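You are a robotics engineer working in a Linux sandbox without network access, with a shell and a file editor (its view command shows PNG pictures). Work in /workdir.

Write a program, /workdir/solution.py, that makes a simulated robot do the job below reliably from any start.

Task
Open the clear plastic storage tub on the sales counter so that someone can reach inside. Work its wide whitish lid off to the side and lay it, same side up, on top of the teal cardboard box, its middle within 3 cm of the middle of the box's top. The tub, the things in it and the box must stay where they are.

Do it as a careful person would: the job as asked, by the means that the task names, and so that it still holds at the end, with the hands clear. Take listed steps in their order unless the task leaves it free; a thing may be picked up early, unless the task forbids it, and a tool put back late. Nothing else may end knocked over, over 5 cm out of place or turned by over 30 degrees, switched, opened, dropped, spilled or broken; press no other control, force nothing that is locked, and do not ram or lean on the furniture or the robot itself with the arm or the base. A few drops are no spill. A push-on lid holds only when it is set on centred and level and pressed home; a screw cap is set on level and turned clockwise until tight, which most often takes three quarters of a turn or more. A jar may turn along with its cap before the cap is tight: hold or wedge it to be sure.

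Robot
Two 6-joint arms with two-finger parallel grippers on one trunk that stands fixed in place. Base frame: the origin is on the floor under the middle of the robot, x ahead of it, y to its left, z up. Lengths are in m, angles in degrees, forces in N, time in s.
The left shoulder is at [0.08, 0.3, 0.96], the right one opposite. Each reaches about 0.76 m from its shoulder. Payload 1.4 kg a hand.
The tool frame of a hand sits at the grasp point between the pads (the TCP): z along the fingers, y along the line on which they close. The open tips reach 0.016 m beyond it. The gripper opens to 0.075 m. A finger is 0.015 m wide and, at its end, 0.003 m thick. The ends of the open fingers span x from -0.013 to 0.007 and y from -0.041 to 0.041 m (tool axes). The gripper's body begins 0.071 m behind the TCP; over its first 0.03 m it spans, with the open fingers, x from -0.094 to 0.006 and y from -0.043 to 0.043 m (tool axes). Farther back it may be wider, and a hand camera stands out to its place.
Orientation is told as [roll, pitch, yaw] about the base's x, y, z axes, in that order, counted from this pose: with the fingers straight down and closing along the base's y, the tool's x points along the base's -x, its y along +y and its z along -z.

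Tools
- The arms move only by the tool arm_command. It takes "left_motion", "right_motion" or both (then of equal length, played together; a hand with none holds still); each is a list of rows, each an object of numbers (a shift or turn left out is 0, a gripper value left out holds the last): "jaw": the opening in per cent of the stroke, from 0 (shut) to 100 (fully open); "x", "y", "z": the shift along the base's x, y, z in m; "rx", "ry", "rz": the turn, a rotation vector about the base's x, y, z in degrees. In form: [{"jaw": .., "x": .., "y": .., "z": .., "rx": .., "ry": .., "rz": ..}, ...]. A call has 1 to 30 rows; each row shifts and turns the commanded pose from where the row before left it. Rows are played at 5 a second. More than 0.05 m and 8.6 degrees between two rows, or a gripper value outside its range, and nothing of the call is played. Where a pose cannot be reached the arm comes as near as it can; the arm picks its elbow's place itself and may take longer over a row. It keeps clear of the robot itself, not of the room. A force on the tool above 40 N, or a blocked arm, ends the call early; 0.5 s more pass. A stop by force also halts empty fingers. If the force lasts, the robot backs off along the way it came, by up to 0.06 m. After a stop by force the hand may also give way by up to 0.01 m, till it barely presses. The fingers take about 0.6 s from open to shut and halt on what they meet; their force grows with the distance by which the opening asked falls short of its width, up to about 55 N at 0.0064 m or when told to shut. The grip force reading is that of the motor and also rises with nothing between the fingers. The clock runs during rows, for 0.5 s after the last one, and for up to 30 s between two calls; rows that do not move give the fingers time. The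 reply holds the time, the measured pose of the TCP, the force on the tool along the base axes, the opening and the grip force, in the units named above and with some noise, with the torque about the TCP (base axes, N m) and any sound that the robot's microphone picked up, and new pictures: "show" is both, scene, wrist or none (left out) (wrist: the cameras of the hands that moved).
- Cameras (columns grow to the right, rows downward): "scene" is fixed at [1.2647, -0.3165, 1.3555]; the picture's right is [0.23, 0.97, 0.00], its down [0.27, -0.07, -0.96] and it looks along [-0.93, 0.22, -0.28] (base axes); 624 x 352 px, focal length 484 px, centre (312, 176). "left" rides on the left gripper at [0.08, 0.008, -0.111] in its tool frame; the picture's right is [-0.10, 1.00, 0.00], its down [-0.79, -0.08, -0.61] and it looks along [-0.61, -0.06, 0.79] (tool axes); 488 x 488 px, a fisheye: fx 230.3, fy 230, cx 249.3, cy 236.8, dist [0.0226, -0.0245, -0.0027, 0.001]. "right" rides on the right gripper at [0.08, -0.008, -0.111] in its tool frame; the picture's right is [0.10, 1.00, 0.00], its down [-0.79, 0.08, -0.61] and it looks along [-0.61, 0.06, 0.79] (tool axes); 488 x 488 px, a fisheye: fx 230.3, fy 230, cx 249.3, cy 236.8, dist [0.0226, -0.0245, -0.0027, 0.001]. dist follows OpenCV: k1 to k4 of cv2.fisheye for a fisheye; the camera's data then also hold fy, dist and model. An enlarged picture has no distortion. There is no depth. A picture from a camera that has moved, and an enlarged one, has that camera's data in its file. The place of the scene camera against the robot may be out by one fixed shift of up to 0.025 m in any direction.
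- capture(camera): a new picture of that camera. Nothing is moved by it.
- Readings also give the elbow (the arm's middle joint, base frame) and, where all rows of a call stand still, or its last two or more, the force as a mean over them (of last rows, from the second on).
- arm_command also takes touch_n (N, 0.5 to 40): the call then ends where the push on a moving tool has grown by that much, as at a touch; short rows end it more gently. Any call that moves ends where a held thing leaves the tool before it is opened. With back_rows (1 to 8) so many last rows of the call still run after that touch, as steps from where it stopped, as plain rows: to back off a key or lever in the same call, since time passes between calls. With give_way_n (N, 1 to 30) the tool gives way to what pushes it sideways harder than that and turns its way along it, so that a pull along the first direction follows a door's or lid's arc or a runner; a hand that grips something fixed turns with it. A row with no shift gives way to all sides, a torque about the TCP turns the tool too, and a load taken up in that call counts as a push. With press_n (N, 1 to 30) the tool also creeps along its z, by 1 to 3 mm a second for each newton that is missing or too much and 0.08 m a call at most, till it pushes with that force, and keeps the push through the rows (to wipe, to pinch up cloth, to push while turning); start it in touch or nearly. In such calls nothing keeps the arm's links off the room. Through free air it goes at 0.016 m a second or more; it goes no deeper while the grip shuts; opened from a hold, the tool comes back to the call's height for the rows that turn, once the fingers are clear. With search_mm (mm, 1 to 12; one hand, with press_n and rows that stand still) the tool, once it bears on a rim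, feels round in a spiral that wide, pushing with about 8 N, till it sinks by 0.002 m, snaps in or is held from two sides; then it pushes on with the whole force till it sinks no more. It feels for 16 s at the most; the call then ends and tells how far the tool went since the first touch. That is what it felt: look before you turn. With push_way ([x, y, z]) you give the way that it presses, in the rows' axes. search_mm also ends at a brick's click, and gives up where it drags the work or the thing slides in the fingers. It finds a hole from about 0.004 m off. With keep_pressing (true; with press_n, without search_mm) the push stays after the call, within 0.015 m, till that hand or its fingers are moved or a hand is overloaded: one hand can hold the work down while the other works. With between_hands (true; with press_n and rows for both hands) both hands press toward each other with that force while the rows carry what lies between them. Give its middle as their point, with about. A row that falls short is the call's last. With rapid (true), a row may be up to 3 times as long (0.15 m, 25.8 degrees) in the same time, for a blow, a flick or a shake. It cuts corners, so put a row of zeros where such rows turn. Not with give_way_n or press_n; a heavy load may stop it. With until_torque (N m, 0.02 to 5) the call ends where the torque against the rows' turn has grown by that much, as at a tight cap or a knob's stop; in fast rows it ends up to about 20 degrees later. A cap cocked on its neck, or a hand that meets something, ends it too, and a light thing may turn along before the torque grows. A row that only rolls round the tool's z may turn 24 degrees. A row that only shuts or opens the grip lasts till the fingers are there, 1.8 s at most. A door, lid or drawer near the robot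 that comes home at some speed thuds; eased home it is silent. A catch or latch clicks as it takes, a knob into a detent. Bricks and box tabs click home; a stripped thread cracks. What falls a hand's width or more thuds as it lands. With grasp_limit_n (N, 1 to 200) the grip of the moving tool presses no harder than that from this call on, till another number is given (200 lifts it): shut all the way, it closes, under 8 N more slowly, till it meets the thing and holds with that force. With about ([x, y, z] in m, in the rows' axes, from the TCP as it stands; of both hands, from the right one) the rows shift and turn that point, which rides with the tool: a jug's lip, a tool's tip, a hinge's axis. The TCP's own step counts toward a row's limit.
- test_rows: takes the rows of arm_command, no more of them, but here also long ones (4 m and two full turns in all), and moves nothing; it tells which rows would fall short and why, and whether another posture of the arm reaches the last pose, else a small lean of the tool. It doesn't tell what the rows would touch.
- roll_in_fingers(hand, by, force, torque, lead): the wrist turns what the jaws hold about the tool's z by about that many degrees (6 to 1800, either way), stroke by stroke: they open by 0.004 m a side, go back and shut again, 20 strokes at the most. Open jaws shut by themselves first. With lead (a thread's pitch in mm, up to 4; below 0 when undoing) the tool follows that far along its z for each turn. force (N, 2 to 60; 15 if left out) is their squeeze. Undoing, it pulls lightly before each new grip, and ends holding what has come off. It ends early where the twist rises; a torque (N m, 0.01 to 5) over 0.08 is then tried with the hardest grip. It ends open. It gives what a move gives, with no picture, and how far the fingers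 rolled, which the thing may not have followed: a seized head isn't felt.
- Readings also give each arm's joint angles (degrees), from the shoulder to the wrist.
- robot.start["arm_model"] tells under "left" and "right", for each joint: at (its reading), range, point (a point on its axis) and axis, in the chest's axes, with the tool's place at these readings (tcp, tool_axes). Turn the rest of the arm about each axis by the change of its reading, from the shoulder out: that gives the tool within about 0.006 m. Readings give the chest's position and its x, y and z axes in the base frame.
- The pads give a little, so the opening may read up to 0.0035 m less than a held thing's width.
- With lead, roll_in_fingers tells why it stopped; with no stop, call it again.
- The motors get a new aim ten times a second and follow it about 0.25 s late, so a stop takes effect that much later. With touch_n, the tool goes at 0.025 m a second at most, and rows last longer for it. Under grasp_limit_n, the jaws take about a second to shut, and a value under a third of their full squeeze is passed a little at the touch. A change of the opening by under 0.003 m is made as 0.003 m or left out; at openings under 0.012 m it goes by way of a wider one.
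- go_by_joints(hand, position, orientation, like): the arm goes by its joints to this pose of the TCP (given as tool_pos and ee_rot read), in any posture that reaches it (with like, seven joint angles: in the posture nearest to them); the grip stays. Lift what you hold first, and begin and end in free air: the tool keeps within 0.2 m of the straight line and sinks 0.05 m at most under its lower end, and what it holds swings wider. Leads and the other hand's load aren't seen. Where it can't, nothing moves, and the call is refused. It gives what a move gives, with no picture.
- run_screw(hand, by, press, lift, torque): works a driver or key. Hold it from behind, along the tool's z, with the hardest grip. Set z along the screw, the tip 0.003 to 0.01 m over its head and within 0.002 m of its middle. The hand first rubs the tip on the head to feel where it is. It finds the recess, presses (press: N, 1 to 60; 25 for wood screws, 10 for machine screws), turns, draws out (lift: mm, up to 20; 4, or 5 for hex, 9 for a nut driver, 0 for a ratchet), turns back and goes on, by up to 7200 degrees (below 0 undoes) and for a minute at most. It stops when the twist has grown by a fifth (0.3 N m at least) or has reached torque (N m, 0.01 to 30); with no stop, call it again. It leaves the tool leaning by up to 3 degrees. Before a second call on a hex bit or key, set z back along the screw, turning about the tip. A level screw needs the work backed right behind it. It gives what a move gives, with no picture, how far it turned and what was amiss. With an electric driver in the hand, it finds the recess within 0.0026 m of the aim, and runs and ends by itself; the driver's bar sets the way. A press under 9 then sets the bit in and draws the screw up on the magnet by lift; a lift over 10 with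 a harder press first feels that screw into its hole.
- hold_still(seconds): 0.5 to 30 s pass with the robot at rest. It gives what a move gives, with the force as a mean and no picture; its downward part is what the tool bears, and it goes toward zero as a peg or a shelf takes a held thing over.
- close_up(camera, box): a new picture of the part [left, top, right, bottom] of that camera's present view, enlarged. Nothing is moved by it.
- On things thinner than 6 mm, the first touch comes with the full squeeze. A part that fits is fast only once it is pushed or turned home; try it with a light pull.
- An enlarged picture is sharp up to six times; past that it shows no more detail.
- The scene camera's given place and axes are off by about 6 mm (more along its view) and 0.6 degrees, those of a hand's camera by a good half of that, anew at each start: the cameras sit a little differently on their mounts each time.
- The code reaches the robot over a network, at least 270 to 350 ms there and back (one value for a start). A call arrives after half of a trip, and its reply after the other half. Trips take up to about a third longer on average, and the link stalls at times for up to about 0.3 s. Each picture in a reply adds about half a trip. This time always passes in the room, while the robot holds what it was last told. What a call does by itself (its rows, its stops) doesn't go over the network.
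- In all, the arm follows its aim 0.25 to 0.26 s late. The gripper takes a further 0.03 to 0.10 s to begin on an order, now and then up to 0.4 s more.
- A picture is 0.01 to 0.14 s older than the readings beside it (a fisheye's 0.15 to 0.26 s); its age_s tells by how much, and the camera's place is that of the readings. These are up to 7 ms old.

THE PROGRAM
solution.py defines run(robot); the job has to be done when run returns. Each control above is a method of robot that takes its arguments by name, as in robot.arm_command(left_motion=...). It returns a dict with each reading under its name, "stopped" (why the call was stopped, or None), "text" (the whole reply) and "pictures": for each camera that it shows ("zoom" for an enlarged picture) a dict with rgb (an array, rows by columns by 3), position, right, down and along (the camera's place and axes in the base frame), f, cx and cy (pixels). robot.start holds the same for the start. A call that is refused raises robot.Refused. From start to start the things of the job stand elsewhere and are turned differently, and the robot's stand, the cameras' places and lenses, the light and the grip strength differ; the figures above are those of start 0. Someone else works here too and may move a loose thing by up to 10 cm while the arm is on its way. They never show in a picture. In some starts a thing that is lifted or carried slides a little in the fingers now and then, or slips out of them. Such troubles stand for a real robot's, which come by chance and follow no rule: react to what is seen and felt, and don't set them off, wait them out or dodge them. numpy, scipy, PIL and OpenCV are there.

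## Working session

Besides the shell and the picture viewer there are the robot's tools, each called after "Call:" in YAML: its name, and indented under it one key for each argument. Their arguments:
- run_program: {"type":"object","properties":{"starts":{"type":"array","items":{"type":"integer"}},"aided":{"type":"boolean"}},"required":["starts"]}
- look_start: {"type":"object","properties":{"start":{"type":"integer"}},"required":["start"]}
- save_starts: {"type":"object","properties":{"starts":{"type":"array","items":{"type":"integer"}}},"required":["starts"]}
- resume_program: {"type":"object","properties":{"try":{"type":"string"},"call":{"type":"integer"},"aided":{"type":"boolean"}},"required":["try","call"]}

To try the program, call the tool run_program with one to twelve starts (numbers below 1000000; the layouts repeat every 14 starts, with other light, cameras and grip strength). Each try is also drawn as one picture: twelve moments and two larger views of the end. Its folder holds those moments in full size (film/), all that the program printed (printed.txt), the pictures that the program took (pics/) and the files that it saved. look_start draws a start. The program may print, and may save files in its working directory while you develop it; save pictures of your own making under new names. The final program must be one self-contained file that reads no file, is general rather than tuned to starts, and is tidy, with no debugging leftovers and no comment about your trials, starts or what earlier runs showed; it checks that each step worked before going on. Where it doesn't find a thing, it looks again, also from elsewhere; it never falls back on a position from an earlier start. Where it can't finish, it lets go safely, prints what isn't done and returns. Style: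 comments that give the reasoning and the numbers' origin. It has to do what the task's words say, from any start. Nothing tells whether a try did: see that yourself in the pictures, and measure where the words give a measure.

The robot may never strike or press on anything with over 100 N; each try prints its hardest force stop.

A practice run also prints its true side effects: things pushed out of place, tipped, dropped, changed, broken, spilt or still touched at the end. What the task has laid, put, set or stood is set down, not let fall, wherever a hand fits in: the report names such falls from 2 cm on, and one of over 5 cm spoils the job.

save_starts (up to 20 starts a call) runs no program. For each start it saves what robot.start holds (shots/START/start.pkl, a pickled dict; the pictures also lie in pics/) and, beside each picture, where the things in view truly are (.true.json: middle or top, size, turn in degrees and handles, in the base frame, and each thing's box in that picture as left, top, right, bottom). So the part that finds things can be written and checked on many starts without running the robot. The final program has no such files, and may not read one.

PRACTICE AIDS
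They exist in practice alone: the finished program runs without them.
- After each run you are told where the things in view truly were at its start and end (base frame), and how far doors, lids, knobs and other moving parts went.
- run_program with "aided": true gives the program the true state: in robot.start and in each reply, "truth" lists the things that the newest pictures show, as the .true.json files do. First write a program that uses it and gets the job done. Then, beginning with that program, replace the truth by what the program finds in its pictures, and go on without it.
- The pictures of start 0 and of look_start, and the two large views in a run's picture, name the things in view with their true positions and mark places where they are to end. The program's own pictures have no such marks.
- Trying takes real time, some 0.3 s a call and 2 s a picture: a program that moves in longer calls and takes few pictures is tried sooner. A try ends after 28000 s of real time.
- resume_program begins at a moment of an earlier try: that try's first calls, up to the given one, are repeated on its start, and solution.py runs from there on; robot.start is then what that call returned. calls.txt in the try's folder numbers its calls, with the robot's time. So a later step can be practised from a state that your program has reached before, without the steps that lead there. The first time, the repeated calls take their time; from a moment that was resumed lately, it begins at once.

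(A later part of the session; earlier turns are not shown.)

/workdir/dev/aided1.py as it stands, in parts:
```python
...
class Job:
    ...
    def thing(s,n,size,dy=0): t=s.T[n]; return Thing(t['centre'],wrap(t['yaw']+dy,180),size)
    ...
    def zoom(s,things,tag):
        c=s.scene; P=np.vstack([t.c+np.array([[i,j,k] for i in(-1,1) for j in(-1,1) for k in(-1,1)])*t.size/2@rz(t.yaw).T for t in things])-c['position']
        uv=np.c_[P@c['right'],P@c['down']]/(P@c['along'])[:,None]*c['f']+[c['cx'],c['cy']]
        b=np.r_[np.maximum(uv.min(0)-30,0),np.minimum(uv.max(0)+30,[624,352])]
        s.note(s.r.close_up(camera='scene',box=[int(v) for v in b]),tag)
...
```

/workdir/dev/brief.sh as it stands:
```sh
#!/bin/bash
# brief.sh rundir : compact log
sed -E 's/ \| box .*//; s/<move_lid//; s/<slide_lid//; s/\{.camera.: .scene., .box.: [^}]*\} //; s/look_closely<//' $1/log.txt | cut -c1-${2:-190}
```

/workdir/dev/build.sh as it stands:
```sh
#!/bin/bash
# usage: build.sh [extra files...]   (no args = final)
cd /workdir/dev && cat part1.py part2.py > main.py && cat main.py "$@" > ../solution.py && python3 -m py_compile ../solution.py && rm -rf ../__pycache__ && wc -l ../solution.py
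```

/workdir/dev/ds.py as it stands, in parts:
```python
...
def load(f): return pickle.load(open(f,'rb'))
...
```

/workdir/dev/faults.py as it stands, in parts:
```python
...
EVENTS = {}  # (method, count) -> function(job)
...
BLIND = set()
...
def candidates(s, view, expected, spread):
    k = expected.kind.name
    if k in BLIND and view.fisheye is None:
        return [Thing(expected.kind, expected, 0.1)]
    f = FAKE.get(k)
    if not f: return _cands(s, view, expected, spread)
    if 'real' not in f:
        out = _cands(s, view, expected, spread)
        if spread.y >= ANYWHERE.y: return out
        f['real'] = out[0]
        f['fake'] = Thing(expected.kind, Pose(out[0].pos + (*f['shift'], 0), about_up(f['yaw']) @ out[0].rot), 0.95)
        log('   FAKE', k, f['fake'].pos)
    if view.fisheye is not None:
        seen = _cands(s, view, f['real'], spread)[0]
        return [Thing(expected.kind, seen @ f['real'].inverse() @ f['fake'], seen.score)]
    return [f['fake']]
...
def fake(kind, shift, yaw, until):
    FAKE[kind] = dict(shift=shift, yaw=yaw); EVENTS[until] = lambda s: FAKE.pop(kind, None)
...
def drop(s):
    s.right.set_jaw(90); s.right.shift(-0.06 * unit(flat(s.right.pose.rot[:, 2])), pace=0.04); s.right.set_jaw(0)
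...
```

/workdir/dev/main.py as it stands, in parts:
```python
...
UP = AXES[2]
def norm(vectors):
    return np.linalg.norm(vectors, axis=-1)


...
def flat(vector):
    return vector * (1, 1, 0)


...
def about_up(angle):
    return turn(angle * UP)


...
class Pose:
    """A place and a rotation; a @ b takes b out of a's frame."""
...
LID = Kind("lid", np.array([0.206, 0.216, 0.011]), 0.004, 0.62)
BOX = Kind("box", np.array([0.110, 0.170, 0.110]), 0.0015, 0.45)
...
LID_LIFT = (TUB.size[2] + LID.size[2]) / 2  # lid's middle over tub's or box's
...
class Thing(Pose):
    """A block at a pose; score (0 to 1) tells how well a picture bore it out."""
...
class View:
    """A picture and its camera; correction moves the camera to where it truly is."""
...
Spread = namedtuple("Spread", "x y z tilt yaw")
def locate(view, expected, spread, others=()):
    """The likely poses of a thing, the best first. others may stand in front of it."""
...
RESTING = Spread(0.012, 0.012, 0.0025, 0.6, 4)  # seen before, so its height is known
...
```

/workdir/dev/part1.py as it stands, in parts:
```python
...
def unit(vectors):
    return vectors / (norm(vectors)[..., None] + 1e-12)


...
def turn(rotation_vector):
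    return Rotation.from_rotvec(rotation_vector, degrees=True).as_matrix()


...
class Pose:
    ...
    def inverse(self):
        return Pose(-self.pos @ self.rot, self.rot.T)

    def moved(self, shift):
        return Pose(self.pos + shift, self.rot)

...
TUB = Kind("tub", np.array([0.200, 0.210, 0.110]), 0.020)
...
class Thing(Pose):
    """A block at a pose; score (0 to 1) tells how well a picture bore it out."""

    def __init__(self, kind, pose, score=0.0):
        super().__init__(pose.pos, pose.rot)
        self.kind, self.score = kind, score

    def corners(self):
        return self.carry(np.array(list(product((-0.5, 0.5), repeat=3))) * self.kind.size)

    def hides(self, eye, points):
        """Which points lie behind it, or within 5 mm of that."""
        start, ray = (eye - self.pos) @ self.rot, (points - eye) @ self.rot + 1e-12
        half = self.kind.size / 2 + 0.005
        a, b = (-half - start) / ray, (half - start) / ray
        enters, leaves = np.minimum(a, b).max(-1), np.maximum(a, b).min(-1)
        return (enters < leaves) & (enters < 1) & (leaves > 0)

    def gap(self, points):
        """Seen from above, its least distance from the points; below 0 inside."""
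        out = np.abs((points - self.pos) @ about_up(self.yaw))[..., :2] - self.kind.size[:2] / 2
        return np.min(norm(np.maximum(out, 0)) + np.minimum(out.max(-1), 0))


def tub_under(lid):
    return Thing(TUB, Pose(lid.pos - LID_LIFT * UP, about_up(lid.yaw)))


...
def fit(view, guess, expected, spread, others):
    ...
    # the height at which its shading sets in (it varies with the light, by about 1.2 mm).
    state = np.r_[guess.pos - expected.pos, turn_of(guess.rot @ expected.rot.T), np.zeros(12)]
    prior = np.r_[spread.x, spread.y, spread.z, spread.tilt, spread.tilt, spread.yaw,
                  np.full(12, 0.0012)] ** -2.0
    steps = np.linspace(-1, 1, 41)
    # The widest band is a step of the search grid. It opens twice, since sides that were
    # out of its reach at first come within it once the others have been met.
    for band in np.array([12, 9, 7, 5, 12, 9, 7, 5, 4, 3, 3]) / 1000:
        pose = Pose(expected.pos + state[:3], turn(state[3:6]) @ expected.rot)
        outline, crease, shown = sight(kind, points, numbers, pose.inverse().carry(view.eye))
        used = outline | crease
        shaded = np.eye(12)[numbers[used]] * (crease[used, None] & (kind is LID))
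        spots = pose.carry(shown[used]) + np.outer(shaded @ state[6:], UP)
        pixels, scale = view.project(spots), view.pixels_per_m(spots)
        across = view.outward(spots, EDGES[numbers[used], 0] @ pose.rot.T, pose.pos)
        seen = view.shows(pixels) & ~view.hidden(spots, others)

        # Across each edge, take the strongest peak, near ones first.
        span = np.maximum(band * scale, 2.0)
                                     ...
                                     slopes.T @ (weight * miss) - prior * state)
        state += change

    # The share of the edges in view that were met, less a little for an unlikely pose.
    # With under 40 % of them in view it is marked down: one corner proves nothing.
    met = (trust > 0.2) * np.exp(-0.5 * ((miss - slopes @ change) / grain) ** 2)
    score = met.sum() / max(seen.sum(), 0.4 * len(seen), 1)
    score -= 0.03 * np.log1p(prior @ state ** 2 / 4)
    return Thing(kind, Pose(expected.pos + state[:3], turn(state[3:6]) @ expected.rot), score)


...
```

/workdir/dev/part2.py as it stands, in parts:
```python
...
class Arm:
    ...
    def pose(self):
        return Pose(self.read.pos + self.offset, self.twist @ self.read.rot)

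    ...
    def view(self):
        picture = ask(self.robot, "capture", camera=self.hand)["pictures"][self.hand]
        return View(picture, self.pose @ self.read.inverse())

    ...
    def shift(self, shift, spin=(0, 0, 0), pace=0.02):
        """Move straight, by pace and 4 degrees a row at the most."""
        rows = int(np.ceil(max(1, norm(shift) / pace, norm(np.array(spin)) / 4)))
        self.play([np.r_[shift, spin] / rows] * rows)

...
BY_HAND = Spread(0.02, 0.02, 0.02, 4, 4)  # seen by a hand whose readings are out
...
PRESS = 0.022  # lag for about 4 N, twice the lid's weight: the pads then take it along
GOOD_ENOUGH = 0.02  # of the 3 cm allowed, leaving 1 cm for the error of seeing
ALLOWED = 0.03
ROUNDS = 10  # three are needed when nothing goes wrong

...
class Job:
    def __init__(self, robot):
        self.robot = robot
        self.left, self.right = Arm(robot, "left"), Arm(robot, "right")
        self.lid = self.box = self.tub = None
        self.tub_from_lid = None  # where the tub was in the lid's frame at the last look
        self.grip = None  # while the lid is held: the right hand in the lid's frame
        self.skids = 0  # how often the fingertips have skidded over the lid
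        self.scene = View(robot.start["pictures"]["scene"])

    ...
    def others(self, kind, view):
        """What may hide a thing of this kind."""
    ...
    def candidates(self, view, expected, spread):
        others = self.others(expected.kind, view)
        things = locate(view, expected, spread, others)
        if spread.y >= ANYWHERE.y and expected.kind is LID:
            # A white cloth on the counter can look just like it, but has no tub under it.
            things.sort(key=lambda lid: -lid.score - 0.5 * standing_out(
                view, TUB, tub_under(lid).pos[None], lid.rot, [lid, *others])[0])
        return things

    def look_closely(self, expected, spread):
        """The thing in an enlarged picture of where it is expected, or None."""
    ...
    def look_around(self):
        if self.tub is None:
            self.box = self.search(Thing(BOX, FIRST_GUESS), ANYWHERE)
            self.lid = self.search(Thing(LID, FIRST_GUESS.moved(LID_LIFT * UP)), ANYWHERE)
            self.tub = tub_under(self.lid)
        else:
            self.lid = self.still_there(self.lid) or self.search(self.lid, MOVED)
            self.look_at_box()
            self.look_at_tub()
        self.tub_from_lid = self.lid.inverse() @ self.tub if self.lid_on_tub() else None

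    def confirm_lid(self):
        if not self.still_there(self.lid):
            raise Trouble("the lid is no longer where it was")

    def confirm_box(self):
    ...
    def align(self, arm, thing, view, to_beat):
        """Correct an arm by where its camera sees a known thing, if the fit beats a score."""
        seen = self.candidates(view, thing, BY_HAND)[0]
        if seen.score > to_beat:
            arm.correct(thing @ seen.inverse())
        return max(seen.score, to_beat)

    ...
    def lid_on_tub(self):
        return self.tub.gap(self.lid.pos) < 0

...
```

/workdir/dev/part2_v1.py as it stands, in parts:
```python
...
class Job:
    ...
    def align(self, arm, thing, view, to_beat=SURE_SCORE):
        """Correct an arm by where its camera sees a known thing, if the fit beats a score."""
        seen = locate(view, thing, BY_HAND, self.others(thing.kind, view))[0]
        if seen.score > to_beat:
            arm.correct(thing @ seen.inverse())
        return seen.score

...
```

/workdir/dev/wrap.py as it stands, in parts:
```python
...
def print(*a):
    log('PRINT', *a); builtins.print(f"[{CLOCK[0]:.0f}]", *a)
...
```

View /workdir/pics/o31415.png

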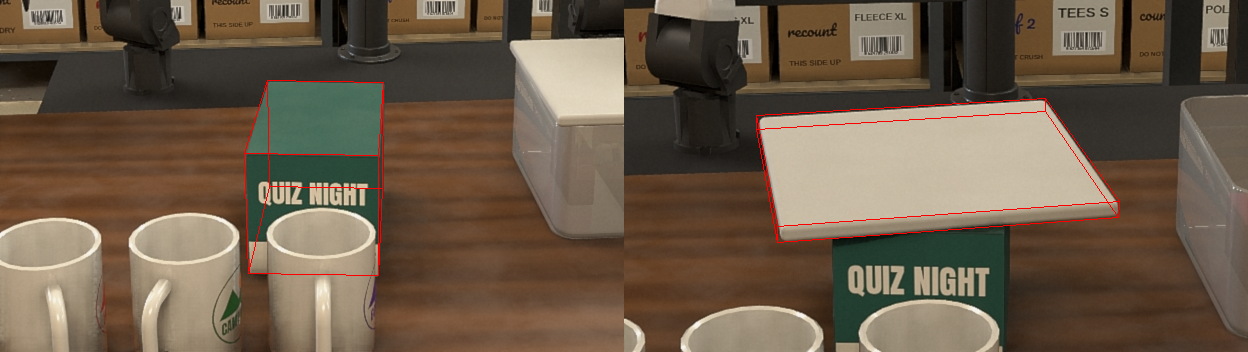

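```bash
cd /workdir/dev; ls ../runs/023_start31415; cat > t21.py <<'E'
from main import *
import json,sys,glob
from PIL import Image
np.set_printoptions(precision=0,suppress=True,linewidth=200)
LAY={0:(0.584,-0.079,30),1:(0.571,-0.126,-142),2:(0.626,-0.285,99),3:(0.556,-0.137,93),4:(0.597,-0.272,-139),5:(0.603,-0.039,-165),6:(0.609,-0.239,34),7:(0.517,-0.097,114),8:(0.567,-0.215,-56),9:(0.537,-0.113,43),10:(0.569,-0.18,51),11:(0.445,-0.103,-93),12:(0.587,-0.07,161),13:(0.608,-0.109,83)}
END={2002:(.577,-.082,-90),2003:(.571,-.128,-96),2004:(.63,-.285,-65),2005:(.554,-.139,-75),2006:(.597,-.271,-92),2007:(.602,-.039,-95),2008:(.606,-.239,-94),2009:(.506,-.091,-101),2010:(.568,-.215,-100),2011:(.54,-.114,-98),2012:(.57,-.176,-90),2013:(.439,-.109,-70),2014:(.586,-.076,-119),2015:(.605,-.109,-84),31415:(.592,-.108,-84),48271:(.616,-.106,-74),77777:(.51,-.094,-101),123456:(.597,-.271,-95),250001:(.552,-.136,-75),333331:(.601,-.039,-96),500009:(.605,-.111,-84),654321:(.551,-.14,-74),808080:(.583,-.08,-90),999983:(.597,-.04,-89),1100:(.56,-.219,-100),1101:(.529,-.117,-95),1102:(.57,-.18,-85),1103:(.435,-.105,-70)}
def pic(f):
    j=json.load(open(f)); j['rgb']=np.array(Image.open(f[:-5]+'.png').convert('RGB')); return j
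sp=Spread(0.014,0.014,0.014,0.6,4); E=[]
for s,(x,y,yaw) in END.items():
    z=sorted(glob.glob(f'/workdir/runs/0*_start{s}/pics/*zoom.json')); bx,by,byaw=LAY[s%14]
    B=np.array([bx,by,0.975]); L=np.array([x,y,1.0355])
    v=View(pic(z[0])); box=locate(v,Thing(BOX,Pose(B,about_up(byaw))),sp)[0]
    lid=locate(View(pic(z[-2])),Thing(LID,Pose(flat(L+box.pos-B)+(box.pos[2]+LID_LIFT)*UP,about_up(yaw+90))),RESTING,[box])[0]
    ray=box.pos+0.055*UP-v.eye; fix=ray*(lid.pos[2]-LID_LIFT-box.pos[2])/ray[2]
    e=(lid.pos-box.pos-(L-B))[:2]*1000; e2=e-fix[:2]*1000; E.append((norm(e),norm(e2)))
    print(s,s%14,e,e2,end=' | ')
E=np.array(E); print('\nrms',np.sqrt((E**2).mean(0)).round(1).tolist(),'max',E.max(0).round(1).tolist())
E
OMP_NUM_THREADS=1 python3 t21.py
```

```text
calls.txt
film
film.png
pics
printed.txt
solution.py
2002 0 [5. 2.] [-0. -0.] | 2003 1 [2. 2.] [-1.  1.] | 2004 2 [ 0. -1.] [ 1. -0.] | 2005 3 [2. 1.] [ 0. -0.] | 2006 4 [-3. -6.] [-0. -1.] | 2007 5 [ 3. -0.] [-0.  1.] | 2008 6 [2. 0.] [-1.  0.] | 2009 7 [ 5. -3.] [-1. -0.] | 2010 8 [-2. -1.] [-1. -0.] | 2011 9 [ 1. -1.] [-0.  1.] | 2012 10 [ 1. -3.] [ 0. -0.] | 2013 11 [4. 1.] [ 1. -1.] | 2014 12 [2. 1.] [-1. -1.] | 2015 13 [ 2. -0.] [-1. -0.] | 31415 13 [16. -2.] [-0. -1.] | 48271 13 [1. 2.] [ 0. -0.] | 77777 7 [3. 1.] [-0.  0.] | 123456 4 [ 0. -1.] [-0. -0.] | 250001 3 [4. 0.] [-0. -0.] | 333331 5 [3. 2.] [-0. -0.] | 500009 13 [ 4. -0.] [-1. -1.] | 654321 3 [4. 1.] [-0. -1.] | 808080 0 [3. 0.] [-0.  1.] | 999983 5 [ 1. -5.] [ 0. -1.] | 1100 8 [ 0. -1.] [-1.  0.] | 1101 9 [2. 1.] [-0. -0.] | 1102 10 [ 0. -0.] [-1. -0.] | 1103 11 [-3. -0.] [-2. -0.] | 
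rms [4.5, 0.8] max [16.4, 1.6]
```

```bash
cd /workdir/dev; cp part1.py part1_v3.py; cp part2.py part2_v3.py; python3 - <<'E'
def edit(fn, pairs):
    s=open(fn).read()
    for a,b in pairs:
        assert s.count(a)==1,(fn,a,s.count(a))
        s=s.replace(a,b)
    open(fn,'w').write(s)
edit('part1.py',[
('''    """A block at a pose; score (0 to 1) tells how well a picture bore it out."""

    def __init__(self, kind, pose, score=0.0):
        super().__init__(pose.pos, pose.rot)
        self.kind, self.score = kind, score
''','''    """A block at a pose; score (0 to 1) tells how well a picture from eye bore it out."""

    def __init__(self, kind, pose, score=0.0, eye=None):
        super().__init__(pose.pos, pose.rot)
        self.kind, self.score, self.eye = kind, score, eye

    def at_height(self, height):
        """Slid along the line of sight to a known height. Its distance, when told only by
        its size in the picture, is out by 1 cm for each pixel in a hundred."""
        ray = self.pos + self.kind.size[2] / 2 * UP - self.eye
        slid = self.moved(ray * (height - self.pos[2]) / ray[2])
        return Thing(self.kind, slid, self.score, self.eye)
'''),
('''    return Thing(kind, Pose(expected.pos + state[:3], turn(state[3:6]) @ expected.rot), score)
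''','''    pose = Pose(expected.pos + state[:3], turn(state[3:6]) @ expected.rot)
    return Thing(kind, pose, score, view.eye)
'''),
])
edit('part2.py',[
('''        self.grip = None  # while''','''        self.box_height = None  # known exactly once the lid has lain on the box
        self.grip = None  # while'''),
('''                view, TUB, tub_under(lid).pos[None], lid.rot, [lid, *others])[0])
''','''                view, TUB, tub_under(lid).pos[None], lid.rot, [lid, *others])[0])
        if expected.kind is BOX and self.box_height:
            things = [box.at_height(self.box_height) for box in things]
'''),
('''        self.tub_from_lid = self.lid.inverse() @ self.tub if self.lid_on_tub() else None
''','''        self.tub_from_lid = self.lid.inverse() @ self.tub if self.lid_on_tub() else None
        if self.box.gap(self.lid.pos) < 0:
            # One lies on the other, which takes the errors of both distances out of their offset.
            self.box_height = self.lid.pos[2] - LID_LIFT
            self.box = self.box.at_height(self.box_height)
'''),
('''        seen = self.candidates(view, thing, BY_HAND)[0]
''','''        seen = locate(view, thing, BY_HAND, self.others(thing.kind, view))[0]
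'''),
('''GOOD_ENOUGH = 0.02  # of the 3 cm allowed, leaving 1 cm for the error of seeing
ALLOWED = 0.03
''','''ALLOWED = 0.03  # from the task
GOOD_ENOUGH = 0.02  # leaves 1 cm for the error of seeing; any farther off, the lid is laid again
'''),
])
E
sed -i 's/0.95)$/0.95, view.eye)/; s/seen.score)\]$/seen.score, view.eye)]/; s/expected, 0.1)\]/expected, 0.1, view.eye)]/' faults.py
cat > sc3.py <<'E'
BIAS = [0.0]
_fit = fit
def fit(view, guess, expected, spread, others):
    if expected.kind is not BOX or view.fisheye is not None or not BIAS[0]: return _fit(view, guess, expected, spread, others)
    off = unit(guess.pos + 0.055 * UP - view.eye) * BIAS[0]
    t = _fit(view, guess, Thing(BOX, expected.moved(-off)), spread, others)
    return Thing(BOX, t.moved(off), t.score, t.eye)
def scenario(n):
    if n == 13: print('M box seen 3 cm too far'); BIAS[0] = 0.03
    if n == 9: print('M box seen 3 cm too near'); BIAS[0] = -0.03
    if n == 6: print('I box hidden from the scene camera'); BLIND.add('box')
    if n == 2: print('K dropped on the way'); EVENTS['set_lid_on_box', 1] = lambda s: (s.right.shift(flat(s.box.pos - s.lid.pos) * 0.55), drop(s))
    if n == 10: print('C box 3.5 cm off after release'); fake('box', (0.0, -0.035), 0, ('look_around', 3))
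E
./build.sh wrap.py faults.py sc3.py; awk 'length>100{print FNR": "$0}' part1.py part2.py
```

```text
1224 ../solution.py
```

Call:
run_program:
  starts: [181,177,174,170,178]
  aided: true

```text
start 181: the program ran to its end; ended at 220 s after 124 calls; force stops 0; side effects: none; picture: runs/024_start181/film.png
truly, at the start (base frame, m): storage tub lid middle [0.55, 0.2, 1.035], turned -90.0 degrees; quiz game box middle [0.608, -0.109, 0.975], turned 83.0 degrees; calculator middle [0.386, 0.46, 0.93], turned -85.0 degrees; clear storage tub middle [0.55, 0.2, 0.975], turned -90.0 degrees; bandana middle [0.481, -0.641, 0.92], its own corners [[0.336, -0.494, 0.921], [0.333, -0.775, 0.921], [0.617, -0.783, 0.921], [0.62, -0.501, 0.921]], 100% lying open
truly, at the end (base frame, m): storage tub lid middle [0.608, -0.111, 1.035], turned -96.0 degrees; quiz game box middle [0.608, -0.109, 0.975], turned 82.0 degrees; calculator middle [0.386, 0.46, 0.93], turned -85.0 degrees; wooden block middle [0.533, 0.238, 0.979], turned -92.0 degrees; wooden block middle [0.531, 0.207, 0.979], turned -92.0 degrees; bandana middle [0.481, -0.641, 0.92], its own corners [[0.336, -0.494, 0.921], [0.333, -0.775, 0.921], [0.617, -0.783, 0.921], [0.62, -0.501, 0.921]], 100% lying open; desk sign middle [0.592, 0.217, 0.988], turned -95.0 degrees; clear storage tub middle [0.55, 0.2, 0.975], turned -90.0 degrees
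truly, parts that move: till void key slides from 0 (shut) to 2 (open) mm: -0 at the start, -0 to -0 on the way, -0 at the end; till cash key slides from 0 (shut) to 2 (open) mm: -0 at the start, -0 to -0 on the way, -0 at the end; till five key slides from 0 (shut) to 2 (open) mm: -0 at the start, -0 to -0 on the way, -0 at the end
[0] M box seen 3 cm too far
[104] Trying again, as the lid has not come down on the box's middle.
[216] Done: the lid lies on the box, 2 mm from its middle.

start 177: the program ran to its end; ended at 179 s after 105 calls; force stops 0; side effects: none; picture: runs/024_start177/film.png
truly, at the start (base frame, m): storage tub lid middle [0.55, 0.15, 1.035], turned -90.0 degrees; quiz game box middle [0.537, -0.113, 0.975], turned 43.0 degrees; calculator middle [0.45, 0.366, 0.93], turned -85.0 degrees; clear storage tub middle [0.55, 0.15, 0.975], turned -90.0 degrees; bandana middle [0.481, -0.691, 0.92], its own corners [[0.336, -0.544, 0.921], [0.333, -0.825, 0.921], [0.617, -0.833, 0.921], [0.62, -0.551, 0.921]], 100% lying open; till cash drawer middle [0.345, 0.7, 0.956], slid to 0.0 (shut 0.0, open 0.3)
truly, at the end (base frame, m): storage tub lid middle [0.542, -0.109, 1.035], turned -105.0 degrees; quiz game box middle [0.537, -0.113, 0.975], turned 43.0 degrees; calculator middle [0.45, 0.366, 0.93], turned -85.0 degrees; wooden block middle [0.533, 0.188, 0.979], turned -92.0 degrees; wooden block middle [0.531, 0.157, 0.979], turned -92.0 degrees; desk sign middle [0.592, 0.167, 0.988], turned -95.0 degrees; card stack middle [0.55, 0.17, 0.945], turned -90.0 degrees; bandana middle [0.481, -0.691, 0.92], its own corners [[0.336, -0.544, 0.921], [0.333, -0.825, 0.921], [0.617, -0.833, 0.921], [0.62, -0.551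, 0.921]], 100% lying open; clear storage tub middle [0.55, 0.15, 0.975], turned -90.0 degrees
truly, parts that move: till cash drawer slides from 0 (shut) to 300 (open) mm: 0 at the start, 0 to 0 on the way, 0 at the end
[0] M box seen 3 cm too near
[176] Done: the lid lies on the box, 6 mm from its middle.

start 174: the program ran to its end; ended at 243 s after 152 calls; force stops 0; side effects: none; picture: runs/024_start174/film.png
truly, at the start (base frame, m): storage tub lid middle [0.55, 0.25, 1.035], turned -90.0 degrees; quiz game box middle [0.609, -0.239, 0.975], turned 34.0 degrees; calculator middle [0.45, 0.439, 0.93], turned -85.0 degrees; clear storage tub middle [0.55, 0.25, 0.975], turned -90.0 degrees; bandana middle [0.481, -0.591, 0.92], its own corners [[0.336, -0.444, 0.921], [0.333, -0.725, 0.921], [0.617, -0.733, 0.921], [0.62, -0.451, 0.921]], 100% lying open
truly, at the end (base frame, m): storage tub lid middle [0.62, -0.233, 1.035], turned -97.0 degrees; quiz game box middle [0.609, -0.239, 0.975], turned 34.0 degrees; wooden block middle [0.533, 0.288, 0.979], turned -92.0 degrees; wooden block middle [0.531, 0.257, 0.979], turned -92.0 degrees; calculator middle [0.45, 0.439, 0.93], turned -85.0 degrees; bandana middle [0.481, -0.591, 0.92], its own corners [[0.336, -0.444, 0.921], [0.333, -0.725, 0.921], [0.617, -0.733, 0.921], [0.62, -0.451, 0.921]], 100% lying open; desk sign middle [0.592, 0.267, 0.988], turned -95.0 degrees; clear storage tub middle [0.55, 0.25, 0.975], turned -90.0 degrees; card stack middle [0.55, 0.27, 0.945], turned -90.0 degrees; note block middle [0.55, 0.185, 0.949], turned -90.0 degrees
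[0] I box hidden from the scene camera
[178] Looking again, as the lid is no longer where it was.
[240] Done: the lid lies on the box, 10 mm from its middle.

start 170: the program ran to its end; ended at 224 s after 115 calls; force stops 0; side effects: clear tub lid was dropped, not set down; storage tub lid was let fall 11 cm into its place; picture: runs/024_start170/film.png
truly, at the start (base frame, m): storage tub lid middle [0.6, 0.15, 1.035], turned -90.0 degrees; quiz game box middle [0.626, -0.285, 0.975], turned 99.0 degrees; calculator middle [0.527, 0.41, 0.93], turned -85.0 degrees; till void key middle [0.416, 0.581, 1.096], slid to -0.0 (shut 0.0, open 0.002); clear storage tub middle [0.6, 0.15, 0.975], turned -90.0 degrees; bandana middle [0.531, -0.691, 0.92], its own corners [[0.386, -0.544, 0.921], [0.383, -0.825, 0.921], [0.667, -0.833, 0.921], [0.67, -0.551, 0.921]], 100% lying open; till cash drawer middle [0.395, 0.7, 0.956], slid to 0.0 (shut 0.0, open 0.3)
truly, at the end (base frame, m): storage tub lid middle [0.583, -0.086, 0.925], turned -91.0 degrees; quiz game box middle [0.626, -0.285, 0.975], turned 99.0 degrees; calculator middle [0.527, 0.41, 0.93], turned -85.0 degrees; wooden block middle [0.583, 0.188, 0.979], turned -92.0 degrees; wooden block middle [0.581, 0.157, 0.979], turned -92.0 degrees; bandana middle [0.531, -0.691, 0.92], its own corners [[0.386, -0.544, 0.921], [0.383, -0.825, 0.921], [0.667, -0.833, 0.921], [0.67, -0.551, 0.921]], 100% lying open
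truly, parts that move: till void key slides from 0 (shut) to 2 (open) mm: -0 at the start, -0 to -0 on the way, -0 at the end; till cash drawer slides from 0 (shut) to 300 (open) mm: 0 at the start, 0 to 0 on the way, 0 at the end; till cash key slides from 0 (shut) to 2 (open) mm: -0 at the start, -0 to -0 on the way, -0 at the end
[0] K dropped on the way
[90] FAULT at set_lid_on_box 1
[110] Looking again, as the lid is not between the fingers.
[110] Looking again, as the lid is not to be seen.
[110] Looking again, as the lid is not to be seen.
[146] Looking again, as the lid is no longer where it was.
[171] Looking again, as the lid is no longer where it was.
[171] Looking again, as the lid is not to be seen.
[200] Looking again, as the lid is no longer where it was.
[218] Looking again, as the lid is no longer where it was.
[218] Looking again, as the lid is not to be seen.
[218] Not done: the lid does not lie on the middle of the box. The hands hold nothing.

start 178: the program ran to its end; ended at 181 s after 108 calls; force stops 0; side effects: none; picture: runs/024_start178/film.png
truly, at the start (base frame, m): storage tub lid middle [0.55, 0.15, 1.035], turned -90.0 degrees; quiz game box middle [0.569, -0.18, 0.975], turned 51.0 degrees; calculator middle [0.377, 0.41, 0.93], turned -85.0 degrees; clear storage tub middle [0.55, 0.15, 0.975], turned -90.0 degrees; bandana middle [0.481, -0.691, 0.92], its own corners [[0.336, -0.544, 0.921], [0.333, -0.825, 0.921], [0.617, -0.833, 0.921], [0.62, -0.551, 0.921]], 100% lying open; till cash drawer middle [0.345, 0.7, 0.956], slid to 0.0 (shut 0.0, open 0.3)
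truly, at the end (base frame, m): storage tub lid middle [0.571, -0.18, 1.035], turned -96.0 degrees; quiz game box middle [0.569, -0.18, 0.975], turned 51.0 degrees; calculator middle [0.377, 0.41, 0.93], turned -85.0 degrees; wooden block middle [0.533, 0.188, 0.979], turned -92.0 degrees; wooden block middle [0.531, 0.157, 0.979], turned -92.0 degrees; desk sign middle [0.592, 0.167, 0.988], turned -95.0 degrees; card stack middle [0.55, 0.17, 0.945], turned -90.0 degrees; clear storage tub middle [0.55, 0.15, 0.975], turned -90.0 degrees; bandana middle [0.481, -0.691, 0.92], its own corners [[0.336, -0.544, 0.921], [0.333, -0.825, 0.921], [0.617, -0.833, 0.921], [0.62, -0.551, 0.921]], 100% lying open
truly, parts that move: till cash drawer slides from 0 (shut) to 300 (open) mm: 0 at the start, 0 to 0 on the way, 0 at the end; till cash key slides from 0 (shut) to 2 (open) mm: -0 at the start, -0 to -0 on the way, -0 at the end
[0] C box 3.5 cm off after release
[109] FAULT at look_around 3
[177] Done: the lid lies on the box, 1 mm from its middle.
```

```bash
cd /workdir; dev/brief.sh runs/024_start174 200 | grep -E "locate (box fish|lid)|PRINT" | awk -F'[][]' '$2+0>108 && $2+0<200' | sed -E 's/ +/ /g; s/ from-exp \[[^]]*\]//; s/ \([0-9.]+s\)//' | cut -c1-125 | head -34; echo; dev/brief.sh runs/024_start170 200 | sed -n '/FAULT/,$p' | grep -E "locate lid|PRINT| r | l " | sed -E 's/ +/ /g; s/ from-exp.*//; s/ F \[.*//' | cut -c1-120 | sed -n 16,36p
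```

```text
[ 121.1] locate lid [624 352] score 0.93 pos [ 0.6009 -0.2705 1.1054] yaw -6.5 tilt 1.5 err [-25.1 -9.5 5.4] 1.5
[ 125.6] locate lid [624 352] score 0.92 pos [ 0.6142 -0.262 1.0694] yaw -2.1 tilt 0.6 err [-20.8 -8. 7.4] 0.9
[ 133.4] locate lid [624 352] score 0.95 pos [ 0.6162 -0.264 1.0463] yaw -2.3 tilt 2.1 err [-16.8 -7. 8.3] 0.7
[ 147.9] locate lid [624 352] score 0.75 pos [ 0.5988 -0.2742 1.0351] yaw -1.4 tilt 1.0 err [-34.2 -17.2 0.1] 1.6
[ 147.9] locate lid [624 352] score 0.76 pos [ 0.5929 -0.2739 1.0321] yaw -3.3 tilt 0.7 err [-40.1 -16.9 -2.9] -0.3
[ 147.9] locate lid [624 352] score 0.78 pos [ 0.5987 -0.2746 1.0349] yaw -1.6 tilt 1.0 err [-34.3 -17.6 -0.1] 1.4
[ 157.9] locate lid [624 352] score 0.77 pos [ 0.6046 -0.2689 1.0381] yaw -1.2 tilt 1.1 err [-28.4 -11.9 3.1] 1.8
[ 157.9] locate lid fish score 0.95 pos [ 0.6202 -0.2653 1.0357] yaw -2.3 tilt 2.0 err [-12.8 -8.3 0.7] 0.7
[ 167.9] locate lid [624 352] score 0.87 pos [ 0.6105 -0.2659 1.0414] yaw -1.7 tilt 1.0 err [-22.5 -8.9 6.4] 1.3
[ 177.5] PRINT Looking again, as the lid is no longer where it was.
[ 177.5] locate lid [624 352] score 0.77 pos [ 0.6063 -0.2679 1.0388] yaw -1.2 tilt 1.1 err [-26.7 -10.9 3.8] 1.8
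[ 183.8] locate lid [624 352] score 0.93 pos [ 0.6164 -0.2637 1.0434] yaw -1.9 tilt 0.8 err [-16.6 -6.7 8.4] 1.1
[ 183.8] locate lid fish score 0.97 pos [ 0.5989 -0.2745 1.0357] yaw -1.4 tilt 1.2 err [-34.1 -17.5 0.7] 1.6
[ 193.9] locate lid [624 352] score 0.95 pos [ 0.6163 -0.2637 1.0433] yaw -1.9 tilt 0.8 err [-16.7 -6.7 8.3] 1.1

[ 110.1] locate lid [624 352] score 0.53 pos [ 0.704 -0.1855 1.0478] yaw -1.0 tilt 0.5
[ 110.1] locate lid [624 352] score 0.52 pos [ 0.7059 -0.1865 1.0484] yaw -1.0 tilt 0.7
[ 110.1] locate lid fish score 0.81 pos [ 0.4628 -0.3414 1.0359] yaw 73.7 tilt 2.3
[ 110.1] PRINT Looking again, as the lid is not to be seen.
[ 110.1] locate lid [624 352] score 0.25 pos [ 0.6566 -0.2724 1.0441] yaw 8.7 tilt 1.1
[ 110.1] locate lid [624 352] score 0.54 pos [ 0.705 -0.1862 1.0485] yaw -1.1 tilt 0.5
[ 110.1] locate lid [624 352] score 0.53 pos [ 0.7397 -0.1856 1.0453] yaw -2.9 tilt 2.3
[ 110.1] locate lid fish score 0.65 pos [ 0.7003 -0.2536 1.0604] yaw 8.1 tilt 0.5
[ 140.2] r ask<swing<hover<align_near<take_lid n16 d[247. 244. 62.] jaw 70 -> [0.5458, -0.16, 1.2253] [81.1, 2.2, -109.9
[ 140.2] locate lid [624 352] score 0.40 pos [ 0.6818 -0.2424 1.061 ] yaw 8.5 tilt 0.2
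[ 146.1] r ask<swing<stand_by n16 d[-246. -240. -65.] jaw None -> [0.303, -0.3983, 1.1544] [16.2, -37.2, -35.7]
[ 146.1] PRINT Looking again, as the lid is no longer where it was.
[ 146.1] locate lid [624 352] score 0.39 pos [ 0.6829 -0.2421 1.0619] yaw 8.5 tilt 0.2
[ 146.1] locate lid [624 352] score 0.49 pos [ 0.6801 -0.2418 1.0602] yaw 8.4 tilt 0.4
[ 146.1] locate lid [624 352] score 0.42 pos [ 0.6813 -0.2418 1.0609] yaw 8.4 tilt 0.3
[ 146.1] locate lid fish score 0.65 pos [ 0.7215 -0.2671 1.0722] yaw 6.0 tilt 1.2
[ 146.1] locate lid fish score 0.63 pos [ 0.7206 -0.2658 1.0728] yaw 6.4 tilt 2.2
[ 166.2] r ask<swing<hover<align_near<take_lid n15 d[292. 17. 57.] jaw 70 -> [0.5916, -0.3817, 1.2166] [92.9, -0.6, -42.
[ 166.2] locate lid [624 352] score 0.29 pos [ 0.732 -0.2624 1.0811] yaw 3.1 tilt 4.1
[ 171.4] r ask<swing<stand_by n15 d[-292. -18. -57.] jaw None -> [0.3045, -0.3991, 1.1573] [16.2, -36.6, -35.4]
[ 171.4] PRINT Looking again, as the lid is no longer where it was.
```

```bash
cd /workdir/dev; ./build.sh; md5sum ../solution.py; grep -n -i -E "truth|open\(|pickle|debug|trial|\bstart [0-9]|earlier" ../solution.py; grep -n "print(" ../solution.py
```

```text
1084 ../solution.py
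d9e043e6b1cbbb2fd8e50b2567c1cf2e  ../solution.py
1050:                    print(f"Trying again, as {trouble}.")
1078:                print(f"Done: the lid lies on the box, {off_middle * 1000:.0f} mm from its middle.")
1083:            print(f"Looking again, as {trouble}.")
1084:    print("Not done: the lid does not lie on the middle of the box. The hands hold nothing.")
```

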